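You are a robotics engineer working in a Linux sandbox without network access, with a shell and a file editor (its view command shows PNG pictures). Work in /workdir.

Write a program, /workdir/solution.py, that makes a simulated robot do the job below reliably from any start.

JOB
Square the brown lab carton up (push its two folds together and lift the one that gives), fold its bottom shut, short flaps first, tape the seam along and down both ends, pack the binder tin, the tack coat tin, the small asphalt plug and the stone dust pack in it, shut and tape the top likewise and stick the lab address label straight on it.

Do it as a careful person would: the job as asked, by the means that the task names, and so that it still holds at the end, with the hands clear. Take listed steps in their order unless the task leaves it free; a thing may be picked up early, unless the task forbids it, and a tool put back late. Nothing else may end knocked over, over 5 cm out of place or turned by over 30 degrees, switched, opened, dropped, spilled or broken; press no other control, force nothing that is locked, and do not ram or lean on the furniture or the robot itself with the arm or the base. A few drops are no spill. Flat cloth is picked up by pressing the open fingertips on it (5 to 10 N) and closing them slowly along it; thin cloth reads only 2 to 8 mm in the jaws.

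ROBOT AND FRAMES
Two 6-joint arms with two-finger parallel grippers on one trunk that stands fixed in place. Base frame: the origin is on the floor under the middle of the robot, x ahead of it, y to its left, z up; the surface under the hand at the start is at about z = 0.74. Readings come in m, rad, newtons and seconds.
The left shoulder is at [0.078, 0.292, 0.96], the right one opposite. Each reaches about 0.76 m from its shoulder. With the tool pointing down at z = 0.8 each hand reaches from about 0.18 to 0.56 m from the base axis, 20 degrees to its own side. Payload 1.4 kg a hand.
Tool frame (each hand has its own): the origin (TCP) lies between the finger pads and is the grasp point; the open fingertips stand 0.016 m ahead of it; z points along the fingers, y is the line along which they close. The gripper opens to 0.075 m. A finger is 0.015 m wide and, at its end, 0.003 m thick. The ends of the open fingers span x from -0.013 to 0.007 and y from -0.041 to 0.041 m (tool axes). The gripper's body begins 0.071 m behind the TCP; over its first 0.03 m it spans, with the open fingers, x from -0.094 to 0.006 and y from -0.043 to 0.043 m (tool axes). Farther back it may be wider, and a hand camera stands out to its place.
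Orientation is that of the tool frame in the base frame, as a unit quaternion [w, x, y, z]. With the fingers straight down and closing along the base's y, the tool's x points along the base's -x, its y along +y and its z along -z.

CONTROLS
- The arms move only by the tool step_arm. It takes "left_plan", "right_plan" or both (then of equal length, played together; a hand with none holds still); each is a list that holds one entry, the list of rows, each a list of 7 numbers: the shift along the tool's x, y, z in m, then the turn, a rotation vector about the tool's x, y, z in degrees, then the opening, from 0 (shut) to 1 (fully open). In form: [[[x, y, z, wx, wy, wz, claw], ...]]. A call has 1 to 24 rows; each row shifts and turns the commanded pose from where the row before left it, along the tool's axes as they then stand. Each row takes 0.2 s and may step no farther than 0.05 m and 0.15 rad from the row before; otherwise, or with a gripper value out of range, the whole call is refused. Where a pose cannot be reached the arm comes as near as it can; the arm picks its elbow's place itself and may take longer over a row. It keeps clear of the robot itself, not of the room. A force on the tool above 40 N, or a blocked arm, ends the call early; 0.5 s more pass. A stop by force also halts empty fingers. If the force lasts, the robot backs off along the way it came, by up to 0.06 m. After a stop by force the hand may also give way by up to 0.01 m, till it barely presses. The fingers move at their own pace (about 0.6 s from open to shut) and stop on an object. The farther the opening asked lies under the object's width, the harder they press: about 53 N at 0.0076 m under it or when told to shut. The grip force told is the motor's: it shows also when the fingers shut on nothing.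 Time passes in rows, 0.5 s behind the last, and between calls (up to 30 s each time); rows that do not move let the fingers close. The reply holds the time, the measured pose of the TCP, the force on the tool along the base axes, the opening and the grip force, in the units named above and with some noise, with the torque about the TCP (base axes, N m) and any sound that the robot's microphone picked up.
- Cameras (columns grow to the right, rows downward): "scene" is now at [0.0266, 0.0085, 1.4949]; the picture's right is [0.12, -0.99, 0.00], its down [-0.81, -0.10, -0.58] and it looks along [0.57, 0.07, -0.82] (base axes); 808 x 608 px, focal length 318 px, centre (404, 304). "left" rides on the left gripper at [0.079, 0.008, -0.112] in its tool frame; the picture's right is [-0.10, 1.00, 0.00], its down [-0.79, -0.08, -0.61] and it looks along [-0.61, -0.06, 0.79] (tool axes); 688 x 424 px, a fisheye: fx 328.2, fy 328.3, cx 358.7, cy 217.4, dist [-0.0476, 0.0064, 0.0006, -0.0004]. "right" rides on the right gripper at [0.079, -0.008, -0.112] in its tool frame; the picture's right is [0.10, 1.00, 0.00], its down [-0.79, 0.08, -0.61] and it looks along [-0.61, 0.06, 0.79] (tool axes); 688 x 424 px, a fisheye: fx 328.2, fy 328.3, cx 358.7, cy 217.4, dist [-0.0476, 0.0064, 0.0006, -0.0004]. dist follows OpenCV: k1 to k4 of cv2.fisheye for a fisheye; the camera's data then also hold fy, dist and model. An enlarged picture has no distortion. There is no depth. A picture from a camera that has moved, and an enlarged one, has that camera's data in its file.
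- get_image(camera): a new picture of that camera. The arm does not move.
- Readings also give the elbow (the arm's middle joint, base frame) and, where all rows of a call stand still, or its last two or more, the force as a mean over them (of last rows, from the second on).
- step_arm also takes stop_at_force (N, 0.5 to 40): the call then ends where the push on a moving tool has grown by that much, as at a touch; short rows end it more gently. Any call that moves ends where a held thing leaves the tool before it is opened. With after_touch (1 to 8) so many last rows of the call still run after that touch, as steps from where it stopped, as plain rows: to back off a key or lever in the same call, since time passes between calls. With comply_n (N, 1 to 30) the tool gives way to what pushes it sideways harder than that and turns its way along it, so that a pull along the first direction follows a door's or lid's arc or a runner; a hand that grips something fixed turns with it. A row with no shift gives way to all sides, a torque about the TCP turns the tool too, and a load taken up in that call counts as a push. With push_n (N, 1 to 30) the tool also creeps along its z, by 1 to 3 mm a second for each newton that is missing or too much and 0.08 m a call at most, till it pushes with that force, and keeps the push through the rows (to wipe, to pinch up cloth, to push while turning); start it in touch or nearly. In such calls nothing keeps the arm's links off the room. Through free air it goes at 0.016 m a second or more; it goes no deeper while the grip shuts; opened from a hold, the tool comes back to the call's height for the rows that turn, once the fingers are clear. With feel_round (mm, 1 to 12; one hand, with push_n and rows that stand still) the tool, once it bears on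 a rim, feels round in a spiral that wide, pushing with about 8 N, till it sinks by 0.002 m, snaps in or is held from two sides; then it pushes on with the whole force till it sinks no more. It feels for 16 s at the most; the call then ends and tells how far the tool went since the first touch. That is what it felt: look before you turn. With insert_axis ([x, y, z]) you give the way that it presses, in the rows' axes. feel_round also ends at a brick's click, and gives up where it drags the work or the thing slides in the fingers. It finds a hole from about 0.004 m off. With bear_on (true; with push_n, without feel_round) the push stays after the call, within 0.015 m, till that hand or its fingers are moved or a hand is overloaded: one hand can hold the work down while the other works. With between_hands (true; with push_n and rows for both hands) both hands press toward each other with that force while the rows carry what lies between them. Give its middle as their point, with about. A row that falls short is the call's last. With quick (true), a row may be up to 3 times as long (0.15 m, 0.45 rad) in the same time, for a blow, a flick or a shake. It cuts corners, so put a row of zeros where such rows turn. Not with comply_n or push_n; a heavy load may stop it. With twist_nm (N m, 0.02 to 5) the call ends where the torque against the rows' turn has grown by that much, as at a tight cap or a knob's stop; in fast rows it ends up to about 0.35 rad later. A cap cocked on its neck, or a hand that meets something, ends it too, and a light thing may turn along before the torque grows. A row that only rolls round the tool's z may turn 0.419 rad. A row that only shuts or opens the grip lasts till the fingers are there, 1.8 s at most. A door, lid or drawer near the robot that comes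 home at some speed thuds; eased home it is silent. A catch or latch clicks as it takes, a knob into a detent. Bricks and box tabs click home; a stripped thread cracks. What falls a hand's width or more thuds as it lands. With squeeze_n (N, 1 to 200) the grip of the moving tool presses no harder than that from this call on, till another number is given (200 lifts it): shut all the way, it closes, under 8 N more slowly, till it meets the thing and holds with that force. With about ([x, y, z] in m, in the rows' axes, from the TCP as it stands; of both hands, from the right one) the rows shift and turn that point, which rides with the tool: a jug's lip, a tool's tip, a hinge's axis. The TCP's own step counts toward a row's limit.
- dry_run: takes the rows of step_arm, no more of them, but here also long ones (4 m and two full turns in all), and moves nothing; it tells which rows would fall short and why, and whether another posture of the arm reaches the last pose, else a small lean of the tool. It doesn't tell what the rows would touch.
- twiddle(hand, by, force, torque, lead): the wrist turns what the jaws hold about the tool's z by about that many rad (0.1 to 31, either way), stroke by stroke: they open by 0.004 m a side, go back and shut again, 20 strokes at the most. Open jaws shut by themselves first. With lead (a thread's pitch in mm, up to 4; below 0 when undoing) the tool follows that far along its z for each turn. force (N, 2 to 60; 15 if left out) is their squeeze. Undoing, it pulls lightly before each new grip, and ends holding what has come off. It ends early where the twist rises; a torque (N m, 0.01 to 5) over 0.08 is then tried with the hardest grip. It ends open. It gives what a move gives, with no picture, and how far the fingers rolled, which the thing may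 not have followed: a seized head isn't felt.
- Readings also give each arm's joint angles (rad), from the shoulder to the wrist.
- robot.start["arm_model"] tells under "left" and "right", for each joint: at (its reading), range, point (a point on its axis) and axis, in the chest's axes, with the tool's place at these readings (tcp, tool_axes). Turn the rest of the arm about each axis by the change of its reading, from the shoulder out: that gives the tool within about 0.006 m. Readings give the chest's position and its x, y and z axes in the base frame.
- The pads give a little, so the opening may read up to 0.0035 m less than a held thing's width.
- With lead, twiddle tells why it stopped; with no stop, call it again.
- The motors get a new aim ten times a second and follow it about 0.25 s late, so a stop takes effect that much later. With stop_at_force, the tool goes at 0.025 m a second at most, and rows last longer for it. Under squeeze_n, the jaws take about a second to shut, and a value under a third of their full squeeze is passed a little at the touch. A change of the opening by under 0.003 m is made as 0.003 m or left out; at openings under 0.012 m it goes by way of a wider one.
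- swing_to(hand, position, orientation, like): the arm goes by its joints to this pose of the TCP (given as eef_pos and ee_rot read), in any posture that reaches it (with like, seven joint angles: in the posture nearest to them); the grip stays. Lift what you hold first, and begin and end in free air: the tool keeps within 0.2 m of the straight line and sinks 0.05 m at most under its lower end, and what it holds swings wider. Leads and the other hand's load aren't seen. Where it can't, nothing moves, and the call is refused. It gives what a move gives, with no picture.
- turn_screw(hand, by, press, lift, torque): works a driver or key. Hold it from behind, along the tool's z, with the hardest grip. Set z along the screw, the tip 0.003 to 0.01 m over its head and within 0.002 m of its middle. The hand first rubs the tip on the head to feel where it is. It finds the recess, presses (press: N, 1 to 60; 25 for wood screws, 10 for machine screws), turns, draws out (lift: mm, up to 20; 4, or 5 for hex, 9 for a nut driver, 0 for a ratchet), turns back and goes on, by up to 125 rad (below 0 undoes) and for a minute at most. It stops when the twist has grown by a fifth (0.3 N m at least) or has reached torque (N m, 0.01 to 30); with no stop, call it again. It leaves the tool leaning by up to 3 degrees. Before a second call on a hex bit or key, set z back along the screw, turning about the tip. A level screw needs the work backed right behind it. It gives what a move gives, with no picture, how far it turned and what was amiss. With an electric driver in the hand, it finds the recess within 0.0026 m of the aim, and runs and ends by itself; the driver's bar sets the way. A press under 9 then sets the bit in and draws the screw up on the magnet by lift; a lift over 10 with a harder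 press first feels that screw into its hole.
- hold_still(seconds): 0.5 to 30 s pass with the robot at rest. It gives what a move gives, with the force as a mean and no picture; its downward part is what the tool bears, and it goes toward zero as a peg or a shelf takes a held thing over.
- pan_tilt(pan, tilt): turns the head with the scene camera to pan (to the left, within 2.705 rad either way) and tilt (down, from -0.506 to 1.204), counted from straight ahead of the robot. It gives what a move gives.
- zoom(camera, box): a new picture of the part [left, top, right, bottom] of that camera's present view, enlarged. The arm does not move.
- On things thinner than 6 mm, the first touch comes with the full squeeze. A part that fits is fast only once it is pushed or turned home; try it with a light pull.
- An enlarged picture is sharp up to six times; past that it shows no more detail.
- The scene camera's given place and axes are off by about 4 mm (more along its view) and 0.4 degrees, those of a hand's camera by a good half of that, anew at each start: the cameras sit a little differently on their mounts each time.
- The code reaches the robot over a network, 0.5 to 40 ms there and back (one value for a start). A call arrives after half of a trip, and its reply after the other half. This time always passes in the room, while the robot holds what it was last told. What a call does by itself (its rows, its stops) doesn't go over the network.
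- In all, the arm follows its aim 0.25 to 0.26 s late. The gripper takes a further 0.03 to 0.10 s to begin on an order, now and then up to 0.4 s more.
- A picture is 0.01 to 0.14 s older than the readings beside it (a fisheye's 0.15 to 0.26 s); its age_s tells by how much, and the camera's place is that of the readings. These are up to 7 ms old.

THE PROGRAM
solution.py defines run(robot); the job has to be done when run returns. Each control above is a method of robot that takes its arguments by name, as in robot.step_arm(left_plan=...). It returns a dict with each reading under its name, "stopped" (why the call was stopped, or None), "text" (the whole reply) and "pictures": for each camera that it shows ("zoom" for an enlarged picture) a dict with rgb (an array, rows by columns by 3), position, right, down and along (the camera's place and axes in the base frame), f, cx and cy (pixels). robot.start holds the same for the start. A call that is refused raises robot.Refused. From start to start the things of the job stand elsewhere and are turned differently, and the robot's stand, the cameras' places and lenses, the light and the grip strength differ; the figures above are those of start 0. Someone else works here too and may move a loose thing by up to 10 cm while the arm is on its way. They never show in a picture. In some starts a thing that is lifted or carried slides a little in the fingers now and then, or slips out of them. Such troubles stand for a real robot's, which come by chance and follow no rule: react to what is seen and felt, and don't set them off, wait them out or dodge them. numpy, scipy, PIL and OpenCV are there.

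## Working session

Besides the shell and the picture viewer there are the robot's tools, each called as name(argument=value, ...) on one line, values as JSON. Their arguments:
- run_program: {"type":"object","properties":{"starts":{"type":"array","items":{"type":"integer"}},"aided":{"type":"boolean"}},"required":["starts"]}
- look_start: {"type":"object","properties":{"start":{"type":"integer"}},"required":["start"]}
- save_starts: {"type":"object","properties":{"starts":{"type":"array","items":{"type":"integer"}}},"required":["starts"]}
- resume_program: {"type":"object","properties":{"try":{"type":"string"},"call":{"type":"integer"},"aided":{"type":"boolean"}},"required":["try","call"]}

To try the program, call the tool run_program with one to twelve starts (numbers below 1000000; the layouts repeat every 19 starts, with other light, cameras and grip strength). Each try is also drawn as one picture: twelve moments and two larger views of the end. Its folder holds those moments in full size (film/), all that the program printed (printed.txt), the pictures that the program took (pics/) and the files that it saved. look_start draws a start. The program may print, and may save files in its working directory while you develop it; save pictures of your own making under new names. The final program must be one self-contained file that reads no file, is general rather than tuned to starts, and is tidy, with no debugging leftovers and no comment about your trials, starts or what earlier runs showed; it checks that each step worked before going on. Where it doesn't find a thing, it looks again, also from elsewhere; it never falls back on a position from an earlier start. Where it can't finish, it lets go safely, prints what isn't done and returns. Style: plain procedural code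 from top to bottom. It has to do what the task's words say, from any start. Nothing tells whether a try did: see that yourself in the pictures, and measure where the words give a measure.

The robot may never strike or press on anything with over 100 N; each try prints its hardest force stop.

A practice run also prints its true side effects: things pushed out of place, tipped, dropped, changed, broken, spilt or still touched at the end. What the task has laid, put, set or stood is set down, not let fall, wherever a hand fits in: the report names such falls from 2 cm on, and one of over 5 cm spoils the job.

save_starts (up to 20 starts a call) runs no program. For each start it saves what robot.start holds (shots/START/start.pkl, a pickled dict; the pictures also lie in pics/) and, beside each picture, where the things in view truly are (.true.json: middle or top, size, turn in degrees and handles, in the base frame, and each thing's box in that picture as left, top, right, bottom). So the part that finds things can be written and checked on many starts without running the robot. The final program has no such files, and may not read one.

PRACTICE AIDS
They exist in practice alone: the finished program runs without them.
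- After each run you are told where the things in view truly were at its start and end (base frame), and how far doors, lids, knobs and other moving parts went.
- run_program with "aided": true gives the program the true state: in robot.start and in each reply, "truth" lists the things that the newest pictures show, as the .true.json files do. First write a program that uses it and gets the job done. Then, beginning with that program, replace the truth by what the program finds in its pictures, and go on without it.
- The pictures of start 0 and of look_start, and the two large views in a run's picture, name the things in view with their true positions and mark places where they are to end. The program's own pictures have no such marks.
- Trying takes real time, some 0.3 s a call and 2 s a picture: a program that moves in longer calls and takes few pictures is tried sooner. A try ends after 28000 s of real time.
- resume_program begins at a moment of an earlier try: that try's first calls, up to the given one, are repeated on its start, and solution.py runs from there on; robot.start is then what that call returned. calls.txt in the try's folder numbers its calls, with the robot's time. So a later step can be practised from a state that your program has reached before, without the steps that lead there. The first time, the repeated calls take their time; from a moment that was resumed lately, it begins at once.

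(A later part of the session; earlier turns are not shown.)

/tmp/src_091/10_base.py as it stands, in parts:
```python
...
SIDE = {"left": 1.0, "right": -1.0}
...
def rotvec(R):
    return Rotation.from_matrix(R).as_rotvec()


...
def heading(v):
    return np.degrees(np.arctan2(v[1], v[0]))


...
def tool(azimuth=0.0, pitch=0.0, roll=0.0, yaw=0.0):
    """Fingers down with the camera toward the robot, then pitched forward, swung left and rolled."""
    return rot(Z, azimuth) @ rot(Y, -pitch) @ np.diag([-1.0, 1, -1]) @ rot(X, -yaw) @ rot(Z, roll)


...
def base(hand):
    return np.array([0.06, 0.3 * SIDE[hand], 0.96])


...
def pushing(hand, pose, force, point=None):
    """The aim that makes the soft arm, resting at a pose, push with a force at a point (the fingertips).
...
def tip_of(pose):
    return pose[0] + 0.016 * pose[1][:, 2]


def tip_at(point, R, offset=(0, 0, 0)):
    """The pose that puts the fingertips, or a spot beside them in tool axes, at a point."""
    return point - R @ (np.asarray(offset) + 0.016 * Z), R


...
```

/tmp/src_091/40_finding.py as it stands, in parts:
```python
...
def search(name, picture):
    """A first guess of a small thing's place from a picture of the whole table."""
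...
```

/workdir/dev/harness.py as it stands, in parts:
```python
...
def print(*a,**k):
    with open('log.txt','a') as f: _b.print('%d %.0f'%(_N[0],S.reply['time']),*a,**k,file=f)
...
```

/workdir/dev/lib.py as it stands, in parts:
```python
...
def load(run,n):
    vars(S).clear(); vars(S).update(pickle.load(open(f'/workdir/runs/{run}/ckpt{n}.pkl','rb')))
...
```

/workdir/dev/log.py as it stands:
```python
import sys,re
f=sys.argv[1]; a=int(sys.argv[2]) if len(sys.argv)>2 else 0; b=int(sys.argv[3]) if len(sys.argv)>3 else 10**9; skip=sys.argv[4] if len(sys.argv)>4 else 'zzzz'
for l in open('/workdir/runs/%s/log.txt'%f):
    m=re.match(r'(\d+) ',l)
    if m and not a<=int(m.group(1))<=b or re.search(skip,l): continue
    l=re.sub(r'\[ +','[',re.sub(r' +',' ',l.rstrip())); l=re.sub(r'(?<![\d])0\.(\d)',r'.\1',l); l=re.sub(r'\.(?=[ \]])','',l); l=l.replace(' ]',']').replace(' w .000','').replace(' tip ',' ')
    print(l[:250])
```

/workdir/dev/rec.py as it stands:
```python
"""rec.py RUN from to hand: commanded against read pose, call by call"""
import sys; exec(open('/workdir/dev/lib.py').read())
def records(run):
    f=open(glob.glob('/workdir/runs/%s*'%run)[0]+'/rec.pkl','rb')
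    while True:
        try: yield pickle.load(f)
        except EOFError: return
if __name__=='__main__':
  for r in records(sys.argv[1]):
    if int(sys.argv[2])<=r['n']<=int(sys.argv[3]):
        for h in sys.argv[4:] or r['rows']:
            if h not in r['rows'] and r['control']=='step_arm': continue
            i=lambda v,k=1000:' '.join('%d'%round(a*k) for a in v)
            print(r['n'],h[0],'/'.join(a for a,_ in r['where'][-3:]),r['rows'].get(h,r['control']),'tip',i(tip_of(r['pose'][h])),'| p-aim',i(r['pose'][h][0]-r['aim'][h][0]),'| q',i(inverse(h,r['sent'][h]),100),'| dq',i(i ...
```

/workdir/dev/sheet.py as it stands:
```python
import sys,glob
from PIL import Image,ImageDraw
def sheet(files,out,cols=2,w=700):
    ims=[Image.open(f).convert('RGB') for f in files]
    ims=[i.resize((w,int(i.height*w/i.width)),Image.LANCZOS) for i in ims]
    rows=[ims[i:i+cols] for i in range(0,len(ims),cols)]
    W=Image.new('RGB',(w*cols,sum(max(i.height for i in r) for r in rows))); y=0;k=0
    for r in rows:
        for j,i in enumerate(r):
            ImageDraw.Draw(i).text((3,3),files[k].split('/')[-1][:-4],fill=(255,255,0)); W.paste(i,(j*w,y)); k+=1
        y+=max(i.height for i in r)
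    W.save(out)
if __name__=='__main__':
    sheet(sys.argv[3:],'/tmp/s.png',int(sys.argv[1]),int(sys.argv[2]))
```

```bash
cd /workdir; python3 dev/log.py 091_start176 285 305 | cut -c1-260; python3 dev/rec.py 091_start176 296 302 | cut -c1-250; python3 dev/rec.py 091_start176 700 703 left| cut -c1-250; python3 dev/log.py 091_start186 600 660 | cut -c1-260; python3 dev/rec.py 091_start186 622 628 right | cut -c1-250
```

```text
285 472 regauge [-.1 -.5 -0] -.1 t89 heard: rip, rip
290 486 regauge [-.8 -1.3 -0] -.7 t87 : rip, ripheard: rip, rip
298 511 !! stopped stopped in row 16 (left hand): the arm was blocked (hand on something outside); the commanded pose is now the measured one
300 513 !! at [('attempt', 2228), ('tape_seam', 1918), ('move', 580)] ('left', array([.378, -.144, .932]), [-.9, .3, .2]) ('right', array([.432, .205, .922]), [-5.1, -13.0, -1.0])
301 513 tape_seam: the move was stopped: stopped in row 16 (left hand): the arm was blocked (hand on something outside); the commanded pose is now the measured one
296 r tape_seam/roll/move 3 tip 431 206 935 | p-aim 2 -1 7 | q 126 126 86 -50 -131 -156 | dq 0 2 2 -2 1 4 | F -3 -9 -2 w22 right joints allow a turn about the tool's z of: [3.491, -0.524]
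297 l _run_code/tape_seam/travel 13 tip 377 -143 961 | p-aim 2 2 0 | q -93 68 103 107 -19 184 | dq 1 -1 2 -1 0 0 | F -8 10 -6 w0 left joints allow a turn about the tool's z of: [0.175, -0.698]
298 l _run_code/tape_seam/move 16 tip 379 -144 932 | p-aim 33 -56 72 | q -92 74 122 114 -16 182 | dq -1 -7 -7 -19 -2 4 | F -1 1 -1 w0 left joints allow a turn about the tool's z of: [0.175, -1.047] stops so far: 1 stopped in row 16 (l
302 l _run_code/withdraw/move 9 tip 379 -144 1014 | p-aim 0 0 2 | q -93 76 68 133 -18 186 | dq 0 0 -1 1 0 0 | F -9 11 -7 w0 left joints allow a turn about the tool's z of: [0.175, -0.175] stops so far: 1
700 l _run_code/tape_seam/move 17 tip 401 -144 849 | p-aim 37 -59 70 | q -82 87 133 90 -33 188 | dq -1 -7 -6 -18 -5 4 | F 0 0 0 w0 left joints allow a turn about the tool's z of: [0.0, -1.222] stops so far: 2 stopped in row 17 (lef
701 l move/take_stock/anchor swing_to tip 401 -144 850 | p-aim 0 0 1 | q -83 81 127 73 -38 192 | dq 0 0 -1 1 0 0 | F 1 -2 0 w0 stops so far: 2
702 l move/take_stock/anchor swing_to tip 401 -144 850 | p-aim 0 0 0 | q -83 81 127 73 -38 192 | dq 0 0 0 1 0 0 | F 0 0 0 w0 stops so far: 2
607 1040 carton upright [.408 -.143] -91.2 fold 90.0 share .92 err [2.9 -.3] -1.3 wall 90 bot -,-,-,- top -,88,53,-
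607 1040 choose put the carton (.41 -.15 -90) 128
610 1044 seen right gun err [-4.3 -14.9] .7 share .70 vis .50
616 1051 regauge [.3 -1.9 -6.3] -.3 t0 ripheard: ripheard: snap
617 1054 choose hold the long flaps [[.41 -.074 .86] z[-.01 -.57 -.82]] 356
623 1065 carton upright [.41 -.141] -91.2 fold 90.0 share .97 err [3.8 2.3] -.8 wall 90 bot 90,90,90,90 top 94,90,90,90
623 1065 choose tape the left wall [7 85 -.02 -.012 -20] 27
623 1065 choose tape the seam .02 90
624 1072 !! stopped stopped in row 24 (right hand): the arm was blocked; the commanded pose is now the measured one
626 1073 !! at [('attempt', 2228), ('tape_seam', 1898), ('travel', 628)] ('left', array([.403, -.082, .864]), [1.9, -1.3, 2.9]) ('right', array([.417, -.371, .967]), [.1, -1.5, -9.4])
627 1073 tape_seam: the move was stopped: stopped in row 24 (right hand): the arm was blocked; the commanded pose is now the measured one
642 1100 seen scene gun err [1.9 2.3] 1.6 share .62 vis 1.00
643 1100 seen scene gun err [2.3 2.3] 1.5 share .63 vis 1.00
645 1100 carton upright [.408 -.145] -91.2 fold 90.0 share .92 err [2.9 -1.2] -1.3 wall 90 bot -,-,-,- top -,88,53,-
645 1100 choose put the carton (.41 -.15 -90) 128
648 1105 seen right gun err [-4.8 -15.1] .5 share .96 vis .68
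654 1112 regauge [-.2 -2.3 -6] -.5 t0 ripheard: ripheard: snap
655 1114 choose hold the long flaps [[.41 -.076 .86] z[-.01 -.57 -.82]] 351
624 r _run_code/tape_seam/travel 24 tip 415 -370 961 | p-aim -4 -1 -8 | q -34 -38 296 -126 31 0 | dq 0 -5 -2 35 -1 1 | F 0 0 -2 w22 right joints allow a turn about the tool's z of: [1.745, -1.745] stops so far: 1 stopped in row 24 (
625 r travel/take_stock/anchor swing_to tip 415 -370 961 | p-aim -4 -1 -8 | q -34 -38 296 -126 31 0 | dq 0 -5 -2 35 -1 1 | F 0 -1 -2 w22 stops so far: 1
626 r travel/take_stock/anchor swing_to tip 417 -371 967 | p-aim 2 0 6 | q -35 -46 291 -102 31 0 | dq 0 2 2 9 0 1 | F 0 -2 -9 w22 stops so far: 1
```

```bash
cd /workdir; cat dev/rec.py; cat > /tmp/t.py <<'E'
exec(open('/workdir/dev/lib.py').read())
import os
def records(run):
    f=open(run+'/rec.pkl','rb')
    while True:
        try: yield pickle.load(f)
        except EOFError: return
import collections
top=collections.defaultdict(list)
for run in sorted(glob.glob('/workdir/runs/091*')):
    for r in records(run):
        if r['control']!='step_arm': continue
        for h in SIDE:
            d=np.linalg.norm(r['sent'][h][0]-r['read'][h][0]); a=np.linalg.norm(rotvec(r['sent'][h][1].T@r['read'][h][1]))
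            w=[x for x in r['where'] if x[0] not in('_run_code','_run_module_as_main','move','travel','roll','shift','main')]
            full=max(r['rows'].values())==24
            stopped=any('stopped in' in l for l in r['text'])
            if not full or stopped: top[(w[-1] if w else None,h)].append((round(a,2),round(d*1000),run[-3:],r['n'],stopped))
for k,v in sorted(top.items(),key=lambda kv:-max(kv[1])[0])[:16]: print(k,len(v),'max d',max(x[1] for x in v),sorted(v,reverse=True)[:5])
E
python3 /tmp/t.py | sed 's/np.float64//g'
```

```text
"""rec.py RUN from to hand: commanded against read pose, call by call"""
import sys; exec(open('/workdir/dev/lib.py').read())
def records(run):
    f=open(glob.glob('/workdir/runs/%s*'%run)[0]+'/rec.pkl','rb')
    while True:
        try: yield pickle.load(f)
        except EOFError: return
if __name__=='__main__':
  for r in records(sys.argv[1]):
    if int(sys.argv[2])<=r['n']<=int(sys.argv[3]):
        for h in sys.argv[4:] or r['rows']:
            if h not in r['rows'] and r['control']=='step_arm': continue
            i=lambda v,k=1000:' '.join('%d'%round(a*k) for a in v)
            print(r['n'],h[0],'/'.join(a for a,_ in r['where'][-3:]),r['rows'].get(h,r['control']),'tip',i(tip_of(r['pose'][h])),'| p-aim',i(r['pose'][h][0]-r['aim'][h][0]),'| q',i(inverse(h,r['sent'][h]),100),'| dq',i(inverse(h,r['read'][h])-inverse(h,r['sent'][h]),100),'| F',i(r['force'][h],1),'w%.0f'%(r['width'][h]*1000),' '.join(r['text'])[:100])
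(('tape_seam', 1918), 'left') 27 max d 97 [((0.33), 97, '176', 700, True), ((0.33), 94, '176', 298, True), ((0.31), 92, '187', 278, False), ((0.31), 92, '180', 267, False), ((0.31), 91, '173', 314, False)]
(('press_between', 1513), 'right') 181 max d 69 [((0.32), 69, '186', 147, False), ((0.28), 61, '189', 163, False), ((0.27), 60, '186', 146, False), ((0.26), 58, '176', 164, False), ((0.25), 57, '175', 139, False)]
(('tape_seam', 1923), 'left') 25 max d 93 [((0.32), 93, '187', 282, False), ((0.32), 93, '180', 271, False), ((0.32), 93, '173', 318, False), ((0.32), 92, '184', 301, False), ((0.32), 91, '186', 279, False)]
(('tape_seam', 1924), 'left') 25 max d 93 [((0.32), 93, '187', 283, False), ((0.32), 93, '180', 272, False), ((0.32), 93, '173', 319, False), ((0.32), 92, '184', 302, False), ((0.32), 91, '186', 280, False)]
(('tape_seam', 1920), 'left') 25 max d 93 [((0.31), 92, '187', 280, False), ((0.31), 92, '180', 269, False), ((0.31), 91, '173', 316, False), ((0.31), 90, '184', 299, False), ((0.31), 89, '186', 277, False)]
(('tape_seam', 1921), 'left') 25 max d 93 [((0.31), 92, '187', 281, False), ((0.31), 92, '180', 270, False), ((0.31), 91, '173', 317, False), ((0.31), 90, '184', 300, False), ((0.31), 90, '175', 280, False)]
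(('hold_long_flaps', 1844), 'left') 112 max d 92 [((0.3), 92, '180', 246, False), ((0.29), 91, '187', 258, False), ((0.29), 90, '186', 255, False), ((0.29), 90, '173', 293, False), ((0.29), 89, '177', 251, False)]
(('tape_seam', 1907), 'left') 27 max d 92 [((0.3), 92, '180', 255, False), ((0.29), 91, '187', 266, False), ((0.29), 90, '186', 263, False), ((0.29), 90, '173', 302, False), ((0.29), 88, '177', 259, False)]
(('tape_seam', 1898), 'left') 26 max d 102 [((0.29), 102, '186', 624, True), ((0.29), 92, '180', 249, False), ((0.29), 90, '186', 257, False), ((0.29), 90, '173', 296, False), ((0.29), 88, '177', 253, False)]
(('tape_seam', 1901), 'left') 27 max d 92 [((0.29), 92, '180', 251, False), ((0.29), 91, '187', 262, False), ((0.29), 90, '186', 259, False), ((0.29), 90, '173', 298, False), ((0.29), 88, '177', 255, False)]
(('tape_seam', 1905), 'left') 27 max d 92 [((0.29), 92, '180', 253, False), ((0.29), 91, '187', 264, False), ((0.29), 90, '186', 261, False), ((0.29), 90, '173', 300, False), ((0.29), 88, '177', 257, False)]
(('tape_seam', 1908), 'left') 27 max d 92 [((0.29), 92, '180', 256, False), ((0.29), 91, '187', 267, False), ((0.29), 90, '186', 264, False), ((0.29), 90, '173', 303, False), ((0.29), 88, '177', 260, False)]
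(('tape_seam', 1898), 'right') 26 max d 54 [((0.27), 54, '186', 624, True), ((0.15), 44, '173', 296, False), ((0.15), 40, '186', 257, False), ((0.15), 39, '180', 599, False), ((0.15), 39, '180', 249, False)]
(('press_between', 1513), 'left') 181 max d 57 [((0.25), 57, '186', 147, False), ((0.22), 56, '189', 163, False), ((0.21), 51, '175', 139, False), ((0.21), 50, '176', 164, False), ((0.21), 47, '186', 146, False)]
(('fold_long_flap', 1766), 'left') 48 max d 83 [((0.25), 83, '180', 212, False), ((0.25), 82, '187', 223, False), ((0.25), 82, '177', 217, False), ((0.24), 82, '186', 219, False), ((0.24), 81, '184', 243, False)]
(('tape_seam', 1908), 'right') 27 max d 62 [((0.24), 62, '186', 264, False), ((0.24), 61, '186', 670, False), ((0.21), 57, '181', 630, False), ((0.21), 56, '181', 284, False), ((0.21), 55, '180', 256, False)]
```

```bash
cd /workdir; cat src/65_squaring.py; cat > /tmp/t.py <<'E'
exec(open('/workdir/dev/rec.py').read().split("if __name__")[0])
for run in sorted(glob.glob('/workdir/runs/091*')):
    o=[]
    for r in records(run[14:]):
        if r['control']=='step_arm' and any(a=='press_between' for a,_ in r['where']):
            o.append('%d:'%r['n']+'/'.join('%d'%round(100*np.linalg.norm(rotvec(r['sent'][h][1].T@r['read'][h][1]))) for h in SIDE))
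    print(run[-3:],' '.join(o))
E
python3 /tmp/t.py
```

```text
# ---------------------------------------------------------------- squaring the carton

def frame(carton=None):
    carton = carton or S.things["carton"]
    return carton_centre(carton), toward(carton.yaw), toward(carton.yaw + 90)


def fold_poses(carton, back=0.0):
    """Shut fingertips at the two folds of the lying carton, which is how it is pushed open."""
    centre, u, v = frame(carton)
    corner = (LONG / 2 + BOARD + SHORT / 2 * cos(carton.fold) + back) * u
    steep, upright = ramp(carton.fold, 55, 85), tool(carton.yaw + 90)
    low, high = TABLE + 0.006 + 0.007 * steep, TABLE + 0.005 + SHORT * sin(carton.fold) - 0.007 * steep
    return {"left": tip_at(level(centre - corner, low), rot(v, -40 - 18 * ramp(carton.fold, 88, 115)) @ upright, -0.003 * Y),
            "right": tip_at(level(centre + corner, high), rot(v, 30) @ upright, 0.003 * Y)}


def drag_flat_carton():
    """Slide the flat carton, with a fingertip of each hand on it, to where both folds can be reached."""
    def measures(place):
        yield spacing("carton", place)
        world = obstacles(["carton", "table"])
        yield from (room(hand, pose, world, 0) for hand, pose in fold_poses(place, 0.02).items())

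    for _ in range(4):
        survey()
        carton = see_carton()
        front = max(0.31, S.table[0] + 0.11)
        place = choose([changed(carton, at=np.array([front + dx, y]), yaw=-90.0) for dx, y in
                        product((0, 0.02, -0.015), (-0.1, -0.12, -0.08, -0.14, -0.16, -0.18, -0.06, -0.04))], measures, "open the carton", 0.02)
        if apart(carton.at, place.at) < 0.02 and abs(carton.yaw - place.yaw) < 5:
            return
        ways = [[changed(carton, at=carton.at + (place.at - carton.at) * s ** np.array([a, b]), yaw=carton.yaw + (place.yaw - carton.yaw) * s ** c)
                 for s in np.linspace(0, 1, 9)] for a, b, c in product((1, 0.5, 2), repeat=3)]
        way, _ = roomiest(ways, lambda way: (spacing("carton", stop) for stop in way[1:]), min(0.012, spacing("carton", carton)))

        def tips(stop, height):
            return {hand: tip_at(level(stop.at, TABLE + height) - 0.11 * side * toward(stop.yaw),
                                 tool(stop.yaw + 90 - 25 * side, 20 * ramp(stop.at[0], 0.3, 0.45)))
                    for hand, side in SIDE.items()}

        travel(tips(carton, 0.05), 0.0)
        if apart(see_carton().at, carton.at) > 0.02:
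            continue
        move(together(tips(carton, 0.03), tips(carton, 0.004)), 0.005)
        move(together(*(tips(stop, 0.004) for stop in way)))
        for _ in range(3):
            move({hand: [moved(S.aim[hand], level(goal[0] - pose(hand)[0], 0).clip(-0.02, 0.02))] for hand, goal in tips(place, 0).items()})
        move(together(tips(note("carton", place), 0.012), tips(place, 0.06)), 0.015)
    raise Trouble("the flat carton would not slide")


def break_folds(carton):
    """Push the two folds of the flat carton together and lift the right one until it gives."""
    _, u, _ = frame(carton)
    outside = fold_poses(carton, 0.015)
    travel({hand: moved(pose, 0.04 * Z) for hand, pose in outside.items()}, 0.0)
    if apart(see_carton().at, carton.at) > 0.01:
        raise Trouble("the carton has been moved")
    move(together({hand: moved(pose, 0.012 * Z) for hand, pose in outside.items()}))
    move(together({hand: moved(pose, -0.016 * Z) for hand, pose in outside.items()}), 0.003)
    heights = {"left": tip("left")[2] + 0.002, "right": tip("right")[2] + 0.008}
    outside = {hand: moved(pose, (heights[hand] - tip_of(pose)[2]) * Z) for hand, pose in outside.items()}
    move(together({hand: moved(pose, 0.003 * Z) for hand, pose in outside.items()}))
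    settle(outside)
    start = (tip("right") - tip("left")) @ u
    for step in range(1, 11):
        move({hand: [moved(S.aim[hand], 0.0045 * side * u + 0.7 * (heights[hand] - tip(hand)[2]) * Z)] for hand, side in SIDE.items()})
        span = (tip("right") - tip("left")) @ u
        if span > start - 0.009 * step + 0.014:
            break
    if abs(span - LONG - SHORT - 0.003) > 0.022:
        raise Trouble("the fingertips missed the carton's folds")
    held = {hand: (tip(hand) - 0.016 * outside[hand][1][:, 2], outside[hand][1]) for hand in SIDE}
    for force, up in ((4, 0), (8, 0), (10, 0.015), (10, 0.035), (14, 0.035), (17, 0.035), (20, 0.035), (23, 0.035)):
        poses = {"left": held["left"], "right": moved(held["right"], up * Z)}
        press_between(poses, force)
        if np.linalg.norm(tip("right") - tip("left")) < span - 0.006:
            return held
    raise Trouble("the carton's folds did not give")


def press_between(poses, force):
    way = unit(tip_of(poses["right"]) - tip_of(poses["left"]))
    move({hand: [pushing(hand, poses[hand], SIDE[hand] * force * way - (hand == "left") * Z)] for hand in SIDE}, 0.008)


def refolded(carton, fold, slide=0.0):
    """The lying carton opened to another angle about its left fold, and slid to the right."""
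    along = SHORT / 2 * (cos(fold) - cos(carton.fold)) + slide
    return changed(carton, at=carton.at + along * toward(carton.yaw)[:2], fold=fold)


def bend_open(carton, errors):
    """Lead the upper fold on its arc past square, since the carton springs back. While it stands
    square it is pushed to the right, which gives the left hand room to lean away."""
    least, world = np.clip(refolded(carton, 90).at[1] + 0.09, 0, 0.08), obstacles(["carton", "table"])
    slide = choose(least + np.arange(0, 0.061, 0.015), lambda slide: (
        room(hand, pose, world, 0) for hand, pose in fold_poses(refolded(carton, 119, slide)).items()), "open the carton", 0.022)

    def poses(fold, share, back=0.0):
        nominal = fold_poses(refolded(carton, fold, share * slide), back)
        return {hand: moved(nominal[hand], errors[hand]) for hand in SIDE}

    for fold in (20, 30, 45, 60, 75, 88):
        if fold > carton.fold:
            press_between(poses(fold, 0), np.interp(fold, (45, 60, 75), (11, 7, 4)))
    for fold in (88, 100, 110, 119):
        press_between(poses(fold, 1), 4)
    wait(12)
    move(together(*(poses(fold, 1) for fold in (108, 96, 84, 74))))
    move(together({hand: moved(pose, 0.02 * Z) for hand, pose in poses(74, 1, 0.035).items()}))
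    note("carton", refolded(carton, 76.0, slide))


def lean_over(carton):
    """A fingertip on the upper wall leans the carton over as far as it goes; then it springs back to square."""
    def poses(fold, force, up=0.0, back=0.002):
        leant = refolded(carton, fold)
        point = level(leant.at, TABLE + 2 * BOARD + SHORT * sin(fold) + up) + (SHORT / 2 * cos(fold) + 0.08) * toward(carton.yaw)
        stop = fold_poses(refolded(carton, min(fold, 98)), back)["left"]
        return {"left": moved(stop, ramp(fold, 98, 125) * (0.15 * Z - 0.13 * toward(carton.yaw))),
                "right": pushing("right", tip_at(point, tool(carton.yaw + 90)), -force * Z)}

    travel({hand: moved(pose, 0.015 * Z) for hand, pose in poses(carton.fold, 0, 0.02, 0.03).items()}, 0.0)
    move(together(poses(carton.fold, 0, 0.004), poses(carton.fold, 4)), 0.006)
    move(together(*(poses(fold, 5) for fold in np.linspace(carton.fold, 137, 9)[1:])), 0.011)
    wait(25)
    move({"right": [poses(fold, 2)["right"] for fold in (130, 120, 110, 100, 90)] + [poses(88, 0, 0.04)["right"]]})
    note("carton", refolded(carton, 90.0))


def square_carton():
    for _ in range(5):
        survey()
        known = S.things["carton"]
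        carton = see_carton(known, *(refolded(known, fold) for fold in (FLAT, 30.0, 55.0, 80.0)))
        if carton.fold > 84:
            return
        if carton.fold > 70:
            lean_over(carton)
        elif carton.fold < 25:
            note("carton", refolded(carton, FLAT))
            drag_flat_carton()
            carton = S.things["carton"]
            held, nominal = break_folds(carton), fold_poses(carton)
            bend_open(carton, {hand: held[hand][0] - nominal[hand][0] for hand in SIDE})
        else:
            travel({hand: moved(pose, 0.015 * Z) for hand, pose in fold_poses(carton, 0.03).items()}, 0.0)
            move(together(fold_poses(carton, 0.004)), 0.005)
            bend_open(carton, dict.fromkeys(SIDE, np.zeros(3)))
        park()
        wait(3)
    raise Trouble("the carton does not stay square")


173 183:6/9 184:11/17 185:14/20 186:15/18 187:21/25 188:16/21 189:17/19 190:19/15 191:12/8 192:7/3 193:7/2 194:4/2 195:4/1 196:3/1 197:4/0
175 135:5/9 136:11/17 137:15/19 138:15/18 139:21/25 140:17/19 141:18/18 142:19/11 143:12/4 144:7/2 145:7/2 146:4/1 147:4/1 148:4/1 149:4/1
176 160:5/9 161:11/18 162:14/21 163:15/19 164:21/26 165:17/21 166:17/19 167:18/12 168:12/5 169:6/1 170:6/2 171:5/2 172:4/2 173:3/1 174:4/0
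177 154:6/8 155:11/16 156:15/18 157:14/17 158:20/24 159:16/19 160:17/17 161:18/13 162:11/5 163:6/1 164:7/3 165:4/3 166:4/2 167:3/1 168:4/1
180 138:6/8 139:12/16 140:14/18 141:15/17 142:20/23 143:16/19 144:17/18 145:18/13 146:11/5 147:6/2 148:6/3 149:4/3 150:4/2 151:3/1 152:4/1
181 156:5/8 157:11/16 158:14/19 159:14/18 160:20/24 161:16/19 162:17/18 163:18/12 164:12/5 165:7/2 166:7/3 167:5/4 168:4/3 169:3/2 170:3/1
182 139:5/8 140:11/16 141:14/19 142:14/18 143:20/25 144:16/20 145:17/18 146:17/12 147:11/4 148:7/1 149:7/3 150:5/2 151:4/3 152:4/1 153:3/1
183 159:5/9 160:11/16 161:14/19 162:15/18 163:21/25 164:17/19 165:17/18 166:18/12 167:11/4 168:6/2 169:6/2 170:5/3 171:4/2 172:3/1 173:3/0
184 158:6/8 159:11/16 160:15/19 161:15/17 162:21/24 163:17/20 164:17/18 165:18/12 166:11/4 167:6/1 168:6/3 169:5/2 170:4/2 171:3/2 172:3/1
186 142:6/9 143:11/17 144:14/21 145:15/19 146:21/27 147:25/32 148:16/21 149:17/20 150:18/16 151:12/7 152:7/2 153:7/3 154:5/4 155:4/2 156:4/2 157:4/1
187 139:6/8 140:11/16 141:15/19 142:15/17 143:20/24 144:16/19 145:17/18 146:18/11 147:11/4 148:6/1 149:6/2 150:5/2 151:4/2 152:4/1 153:3/1
189 159:6/10 160:12/18 161:16/22 162:16/20 163:22/28 164:18/23 165:18/21 166:20/15 167:12/8 168:6/2 169:6/3 170:5/2 171:4/2 172:3/2 173:4/1
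```

```bash
cd /workdir; cat > /tmp/t.py <<'E'
exec(open('/workdir/dev/rec.py').read().split("if __name__")[0])
for run in sorted(glob.glob('/workdir/runs/091*')):
    load(run[14:],12)
    o=[]; prev=None
    for r in records(run[14:]):
        if r['control']=='step_arm' and ('tape_seam',1918) in r['where']:
            a=r['aim']['left']; p=r['pose']['left']
            o.append('%d: aim-pose %.2f %d  sent-read %.2f  z %.0f xy %s'%(r['n'],np.linalg.norm(rotvec(a[1].T@p[1])),1000*np.linalg.norm(a[0]-p[0]),np.linalg.norm(rotvec(r['sent']['left'][1].T@r['read']['left'][1])),1000*tip_of(p)[2],((tip_of(p)-tip_of(prev['pose']['left']))[:2]*1000).round()))
        prev=r
    print(run[-3:],' | '.join(o))
load('091_start176',12)
for z in (0.931,0.845):
  for yaw in (-20,-10):
    point=np.array([.398,-.13,z]); u=-Y
    rest=tip_at(point, tool(heading(point - base("left")), 27, 103, yaw))
    for f in (12,11,10):
        a=pushing('left',rest,-f*(Z+u/4)); print(z,yaw,f,np.linalg.norm(a[0]-rest[0]).round(3),np.linalg.norm(rotvec(a[1].T@rest[1])).round(3))
E
python3 /tmp/t.py
```

```text
173 314: aim-pose 0.31 88  sent-read 0.31  z 926 xy [-2.  5.] | 656: aim-pose 0.28 87  sent-read 0.28  z 841 xy [-6.  9.]
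175 277: aim-pose 0.30 87  sent-read 0.31  z 925 xy [-3.  5.] | 343: aim-pose 0.29 86  sent-read 0.29  z 925 xy [-4.  9.] | 701: aim-pose 0.27 86  sent-read 0.28  z 841 xy [-5.  9.]
176 298: aim-pose 0.33 96  sent-read 0.33  z 932 xy [ 2. -1.] | 377: aim-pose 0.29 87  sent-read 0.29  z 927 xy [0. 8.] | 700: aim-pose 0.32 99  sent-read 0.33  z 849 xy [ 2. -1.] | 775: aim-pose 0.29 90  sent-read 0.29  z 844 xy [-3.  9.]
177 271: aim-pose 0.29 87  sent-read 0.30  z 926 xy [-2.  7.] | 670: aim-pose 0.29 89  sent-read 0.29  z 843 xy [-2.  9.]
180 267: aim-pose 0.31 89  sent-read 0.31  z 928 xy [-3.  5.] | 617: aim-pose 0.28 90  sent-read 0.29  z 844 xy [-3.  5.]
181 295: aim-pose 0.29 86  sent-read 0.30  z 925 xy [-1.  9.] | 641: aim-pose 0.26 84  sent-read 0.26  z 840 xy [-4. 11.]
182 279: aim-pose 0.29 85  sent-read 0.30  z 923 xy [-2.  8.] | 645: aim-pose 0.26 82  sent-read 0.26  z 838 xy [-6.  9.]
183 300: aim-pose 0.29 83  sent-read 0.29  z 923 xy [-5.  9.] | 673: aim-pose 0.26 84  sent-read 0.27  z 839 xy [-6.  9.]
184 297: aim-pose 0.30 87  sent-read 0.31  z 926 xy [-3.  3.] | 630: aim-pose 0.28 88  sent-read 0.28  z 841 xy [0. 4.]
186 275: aim-pose 0.30 88  sent-read 0.31  z 927 xy [-3.  7.] | 681: aim-pose 0.29 90  sent-read 0.30  z 844 xy [-2.  6.]
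187 278: aim-pose 0.31 90  sent-read 0.31  z 928 xy [-3.  4.] | 632: aim-pose 0.28 90  sent-read 0.29  z 843 xy [-3.  6.]
189 300: aim-pose 0.31 87  sent-read 0.31  z 926 xy [-2.  6.] | 644: aim-pose 0.27 86  sent-read 0.27  z 840 xy [-4.  7.]
0.931 -20 12 0.096 0.333
0.931 -20 11 0.096 0.333
0.931 -20 10 0.096 0.333
0.931 -10 12 0.096 0.327
0.931 -10 11 0.096 0.327
0.931 -10 10 0.096 0.327
0.845 -20 12 0.097 0.315
0.845 -20 11 0.097 0.315
0.845 -20 10 0.097 0.315
0.845 -10 12 0.097 0.309
0.845 -10 11 0.097 0.309
0.845 -10 10 0.097 0.309
```

```bash
cd /workdir; grep -n "def tape_seam" solution.py; sed -n 1898,1912p solution.py | cut -c1-120; cat > /tmp/t.py <<'E'
exec(open('/workdir/dev/rec.py').read().split("if __name__")[0])
for run in sorted(glob.glob('/workdir/runs/091*')):
    o=[]
    for r in records(run[14:]):
        w=[b for a,b in r['where'] if a=='tape_seam']
        if r['control']=='step_arm' and w and 1901<=w[0]<=1911:
            p,R=r['pose']['right']; z=R[:,2]
            hd=''.join(x[0] for l in r['text'] if l.startswith('heard') for x in l[7:].split(', '))
            if w[0]==1901 and o: print(run[-3:],' '.join(o)); o=[]
            o.append('%d:%d'%(w[0]-1900,round(np.degrees(np.arctan2(-R[2,0],-R[1,0]) )))+(' '+hd if hd else '')+',')
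    print(run[-3:],' '.join(o))
E
python3 /tmp/t.py
```

```text
1850:def tape_seam():
    travel({"right": gun(wall + 0.035, -0.014, -5)})
    regauge_gun()
    S.heard = ""
    roll(0.006, gun(wall + 0.02, -0.014, -5), gun(wall, -0.014, -5, -4 * u))
    roll(0.004, gun(wall, 0.031, -5, 0.5 * Z - 4 * u), gun(wall - 0.004, top, -5, 0.5 * Z - 1.5 * u))
    if "rip" not in S.heard:
        raise Trouble("the tape did not stick to the carton")
    roll(0.005, gun(0.114, top + 0.005, -5))
    regauge_gun()
    roll(0.005, gun(0.11, top, -5, -8 * Z))
    roll(0.006, gun(halfway, top, -5, -9 * Z - u))
    note("carton", carton)
    move({"left": [moved(rest, 0.01 * Z), moved(rest, 0.06 * Z - 0.05 * u)]}, 0.012)
    travel({"left": ABOVE}, 0.0)
    regauge_gun()
173 1:95, 2:97 rr, 5:95, 7:94, 8:94 rrr, 10:94, 11:94,
173 1:95 r, 2:97 srr, 5:95, 7:94, 8:94 rrr, 10:94, 11:94,
175 1:96, 2:97 rr, 5:95, 7:94, 8:93 sr, 10:93, 11:93,
175 1:96, 2:97 rr, 5:95, 7:94, 8:93 rr, 10:93, 11:93,
175 1:96 r, 2:97 srr, 5:95, 7:94, 8:93 rr, 10:93, 11:93,
176 1:96, 2:98 rr, 5:96, 7:94, 8:94 rr, 10:94, 11:94,
176 1:96, 2:98 rrr, 5:96, 7:94, 8:94 rr, 10:94, 11:94,
176 1:96 r, 2:98 srr, 5:96, 7:94 r, 8:94 rr, 10:94, 11:94,
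176 1:96 r, 2:98 srr, 5:96, 7:94 r, 8:94 rr, 10:94, 11:94,
177 1:96, 2:97 rr, 5:95, 7:94, 8:94 rr, 10:94 r, 11:94,
177 1:96 r, 2:98 srrr, 5:95, 7:95, 8:94 rr, 10:94, 11:94,
180 1:95, 2:97 rrr, 5:95, 7:94, 8:94 rrr, 10:94, 11:94,
180 1:96 r, 2:98 srr, 5:95, 7:94 r, 8:94 rr, 10:95, 11:95,
181 1:96, 2:97 rr, 5:96, 7:94 r, 8:93 rr, 10:93, 11:93,
181 1:95 r, 2:97 srr, 5:95, 7:94 r, 8:93 rr, 10:93, 11:93,
182 1:96, 2:97 rr, 5:95, 7:94, 8:93 rrr, 10:93, 11:93,
182 1:96 r, 2:97 srr, 5:95, 7:94, 8:94 rr, 10:94, 11:94,
183 1:95, 2:97 rr, 5:95, 7:94, 8:93 rr, 10:93, 11:93,
183 1:95 r, 2:97 srr, 5:96, 7:95, 8:93 rr, 10:93, 11:93,
184 1:96, 2:97 rr, 5:95, 7:94 r, 8:93 rr, 10:93, 11:93,
184 1:96 r, 2:97 srr, 5:95, 7:94 r, 8:93 rr, 10:93, 11:93,
186 1:95, 2:97 rr, 5:95, 7:95 r, 8:96 rr, 10:96, 11:96,
186 1:94 r, 2:97 rsrrr, 5:95, 7:95 r, 8:96 rr, 10:96, 11:96,
187 1:96, 2:97 rr, 5:95, 7:94, 8:93 rr, 10:93, 11:93,
187 1:96 r, 2:97 srrr, 5:95, 7:94, 8:93 rr, 10:93, 11:93,
189 1:96, 2:97 rr, 5:95, 7:94 r, 8:93 rr, 10:93, 11:93,
189 1:96 r, 2:97 srr, 5:95, 7:94, 8:93 rr, 10:93, 11:93,
```

```bash
cd /workdir; ls runs/091_start17[35]/tail* runs/091_start186/tail*; python3 - <<'E'
import cv2,glob,numpy as np
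rows=[]
for n in (173,180,186,175):
    fs=sorted(glob.glob(f'/workdir/runs/091_start{n}/tail_*'))
    fs=[f for f in fs if 'scene' not in f][:4]
    rows.append(np.hstack([cv2.resize(cv2.imread(f),(300,300),interpolation=cv2.INTER_CUBIC) for f in fs]))
cv2.imwrite('/tmp/s.png',np.vstack(rows))
E
```

```text
runs/091_start173/tail_0339_scene_True.png
runs/091_start173/tail_0342_left_True.png
runs/091_start173/tail_0345_right_True.png
runs/091_start173/tail_0681_scene_True.png
runs/091_start173/tail_0684_left_True.png
runs/091_start173/tail_0687_right_True.png
runs/091_start175/tail_0302_scene_False.png
runs/091_start175/tail_0304_scene_False.png
runs/091_start175/tail_0368_scene_True.png
runs/091_start175/tail_0371_left_True.png
runs/091_start175/tail_0374_right_True.png
runs/091_start175/tail_0729_scene_True.png
runs/091_start175/tail_0733_left_True.png
runs/091_start175/tail_0736_right_True.png
runs/091_start186/tail_0300_scene_True.png
runs/091_start186/tail_0303_left_True.png
runs/091_start186/tail_0306_right_True.png
runs/091_start186/tail_0706_scene_True.png
runs/091_start186/tail_0710_left_True.png
runs/091_start186/tail_0713_right_True.png
```

View /tmp/s.png

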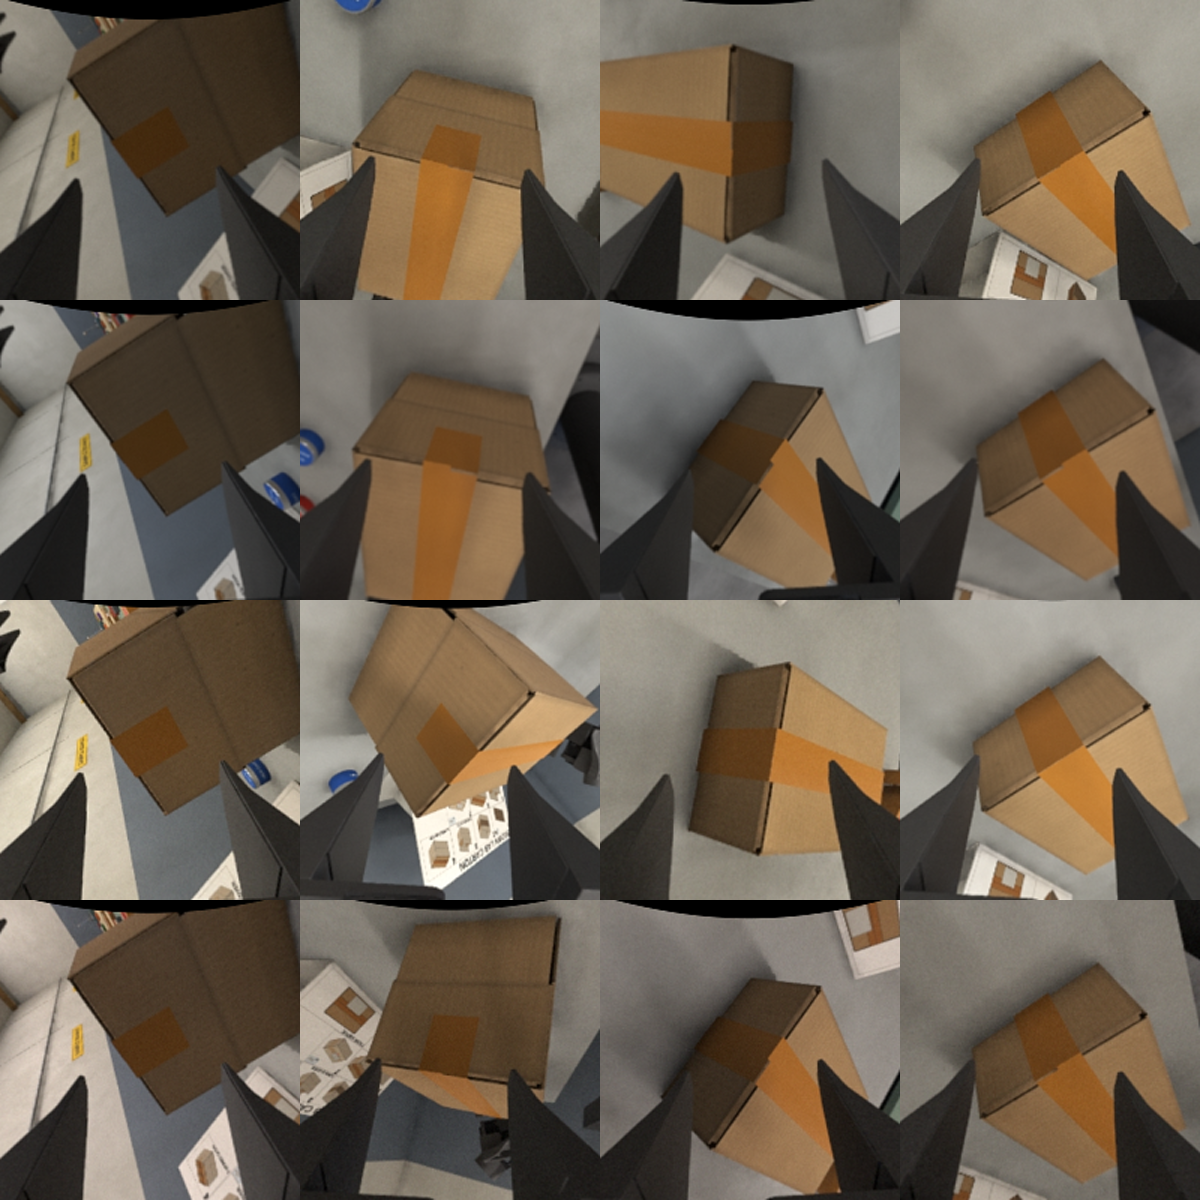

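```bash
cd /workdir; grep -n regauge runs/091_start180/log.txt | cut -c1-100; cat dev/pic.py; python3 dev/rec.py 091_start180 248 256 right | cut -c1-150;  python3 dev/rec.py 091_start180 598 606 right | cut -c1-150
```

```text
67:240 387   regauge [-0.4 -0.6  1. ] -0.4 t0 
72:250 408   regauge [ 8.4  1.3 -0.6] 3.8 t92 
73:254 417   regauge [-0.1 -0.4 -0. ] -0.6 t89 heard: rip, rip, rip
74:259 432   regauge [-0.7 -1.1 -0. ] -0.2 t88 , ripheard: rip, rip, rip
75:268 456   regauge [-4.9  5.3 -0.1] -1.4 t89 heard: rip, ripheard: rip
76:280 491   regauge [ 5.4 -4.1 -0.1] 1.2 t91  ripheard: ripheard: snap
141:590 1023   regauge [-2.1 -0.3  2.9] -0.3 t0  ripheard: ripheard: snap
146:600 1044   regauge [ 8.4  0.9 -0.6] 3.9 t92  ripheard: ripheard: snap
147:604 1054   regauge [-0.2 -0.4 -0. ] -0.3 t88  ripheard: snap, rip, rip
148:609 1069   regauge [-0.8 -1.2 -0. ] -0.4 t87 heard: ripheard: rip, rip
149:618 1094   regauge [-3.6  5.7 -0.1] -1.2 t89 , ripheard: ripheard: rip
150:630 1126   regauge [ 4.4 -5.1 -0.1] 1.1 t91 rip, snap, ripheard: snap
"""pic.py RUN call... -> file of the picture taken by (or last before) each call"""
import sys,glob,os
def pics(run):
    d=glob.glob('/workdir/runs/%s*'%run)[0]
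    calls=[int(l.split()[0]) for l in open(d+'/calls.txt') if l.split()[-1] in('get_image','zoom')]
    fs=sorted([f for f in glob.glob(d+'/pics/*.png') if not os.path.basename(f).startswith('000')],key=lambda f:int(os.path.basename(f).split('_')[0]))
    return dict(zip(calls[len(calls)-len(fs):],fs))
if __name__=='__main__':
    m=pics(sys.argv[1])
    for c in map(int,sys.argv[2:]): print(m[max(k for k in m if k<=c)])
248 r _run_code/tape_seam/travel 24 tip 443 -375 1132 | p-aim 8 -5 76 | q -39 -54 262 -72 43 5 | dq 0 0 -26 40 -1 0 | F 0 0 -1 w22 right joints allow 
249 r _run_code/tape_seam/travel 2 tip 435 -370 1063 | p-aim -1 0 7 | q -39 -54 262 -72 43 5 | dq 0 1 2 12 0 1 | F 0 0 1 w22 right joints allow a turn
251 r tape_seam/roll/move 12 tip 436 -336 1051 | p-aim 6 -28 11 | q -19 -59 262 -56 34 15 | dq -3 3 2 7 -8 -9 | F 1 -6 -2 w22 right joints allow a tur
252 r tape_seam/roll/move 24 tip 435 -319 1135 | p-aim 1 0 4 | q -18 -63 230 -25 27 9 | dq 0 2 3 9 -1 0 | F -2 -2 -8 w22 right joints allow a turn abo
253 r tape_seam/roll/move 3 tip 434 -306 1137 | p-aim 1 -1 4 | q -6 -64 228 -23 11 6 | dq -1 2 4 9 1 1 | F -1 -2 -8 w22 right joints allow a turn abou
255 r tape_seam/roll/move 18 tip 430 -304 1122 | p-aim 17 -1 77 | q -4 -61 238 -3 9 1 | dq -1 -2 -3 -8 0 3 | F -1 0 6 w22 right joints allow a turn ab
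256 r tape_seam/roll/move 15 tip 431 -215 1122 | p-aim 22 3 86 | q 42 -53 235 -2 -35 8 | dq 0 -2 -3 -14 -3 2 | F 0 -3 4 w22 right joints allow a turn 
598 r _run_code/tape_seam/travel 24 tip 444 -379 1031 | p-aim 17 -8 57 | q -37 -30 289 -123 36 5 | dq 0 -11 -16 41 0 1 | F -1 0 1 w22 right joints all
599 r _run_code/tape_seam/travel 2 tip 429 -373 979 | p-aim 1 -2 5 | q -37 -30 289 -123 36 5 | dq -1 2 2 11 0 1 | F 0 0 2 w22 right joints allow a tur
601 r tape_seam/roll/move 12 tip 430 -336 969 | p-aim 4 -26 10 | q -16 -37 289 -106 26 16 | dq -3 2 2 8 -7 -9 | F 0 -5 -4 w22 right joints allow a tur
602 r tape_seam/roll/move 24 tip 430 -321 1055 | p-aim 1 0 5 | q -15 -63 263 -58 19 9 | dq 0 2 3 9 0 1 | F 5 -4 -3 w22 right joints allow a turn about
603 r tape_seam/roll/move 3 tip 430 -307 1056 | p-aim 1 -1 6 | q -3 -65 261 -55 3 6 | dq -1 2 2 11 1 1 | F -3 -2 -9 w22 right joints allow a turn abou
605 r tape_seam/roll/move 19 tip 425 -306 1040 | p-aim 25 0 76 | q -1 -60 269 -35 1 2 | dq -1 -3 -2 -9 1 4 | F -2 0 4 w22 right joints allow a turn ab
606 r tape_seam/roll/move 14 tip 429 -218 1040 | p-aim 27 5 81 | q 44 -47 265 -36 -43 9 | dq -1 -4 -3 -12 -2 3 | F 1 -3 1 w22 right joints allow a tur
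```

```bash
cd /workdir; python3 dev/sheet.py 2 688 $(python3 dev/pic.py 091_start180 250 254 600 604)
```

```text
(no output)
```

View /tmp/s.png

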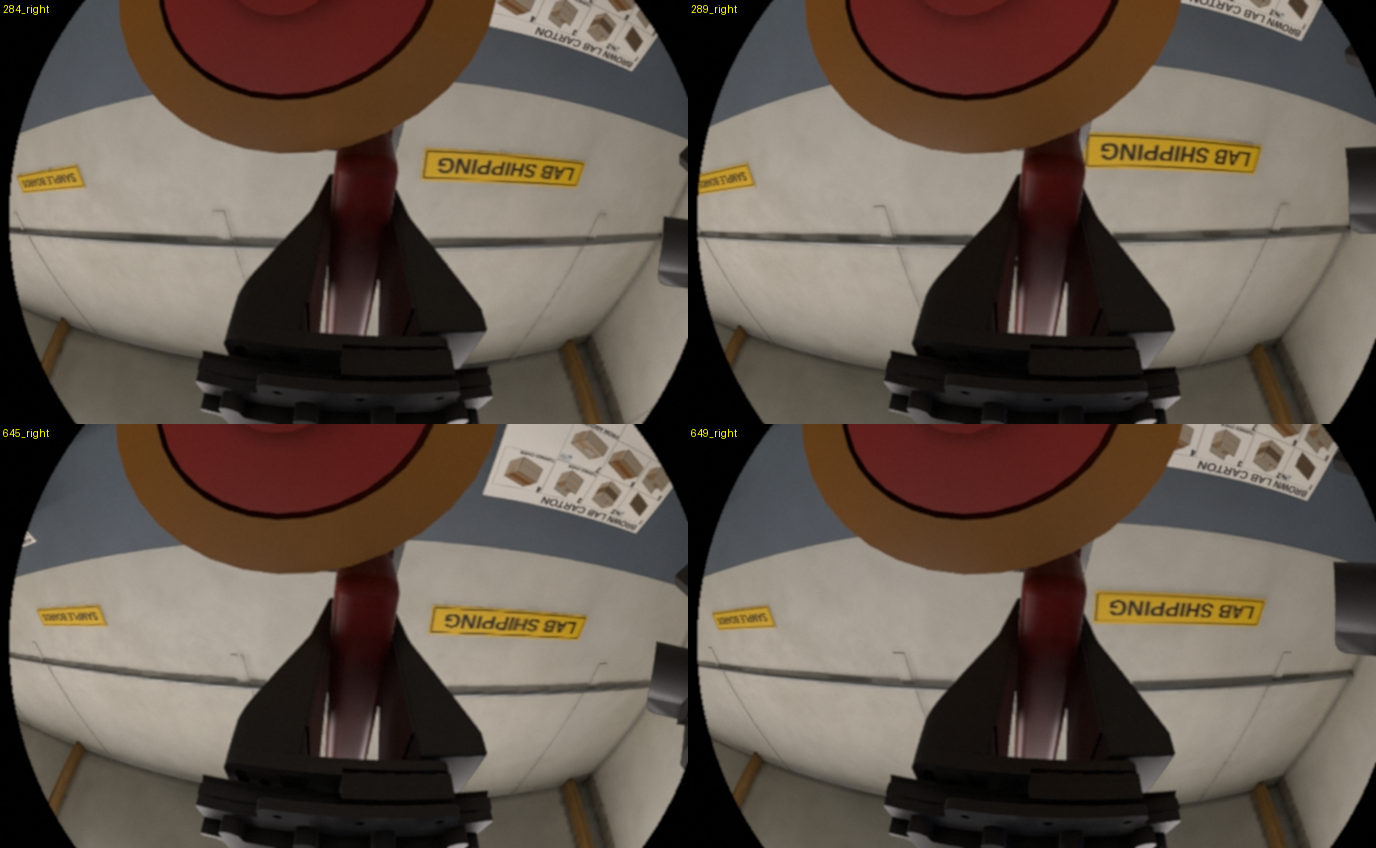

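```bash
cd /workdir; python3 - <<'E'
import cv2,glob,numpy as np,subprocess,re
tiles=[]
for n in (173,180,186,175,184,189):
    f=sorted(glob.glob(f'/workdir/runs/091_start{n}/tail_*right*'))[-1]; c=int(re.search(r'tail_(\d+)',f).group(1))
    p=subprocess.check_output(['python3','dev/pic.py',f'091_start{n}',str(c)]).decode().strip()
    im=cv2.imread(p); h=cv2.cvtColor(im,cv2.COLOR_BGR2HSV)
    m=((h[...,1]>150)&(h[...,0]>8)&(h[...,0]<22)&(h[...,2]>50)); ys,xs=np.nonzero(m); 
    y,x=int(np.percentile(ys,25)),int(np.median(xs)); y=min(max(y,75),349); x=min(max(x,75),613)
    t=cv2.resize(im[y-75:y+75,x-75:x+75],(450,450),interpolation=cv2.INTER_CUBIC)
    tiles.append(np.clip(t*1.5,0,255).astype(np.uint8))
cv2.imwrite('/tmp/s.png',np.vstack([np.hstack(tiles[:3]),np.hstack(tiles[3:])]))
E
```

```text
(no output)
```

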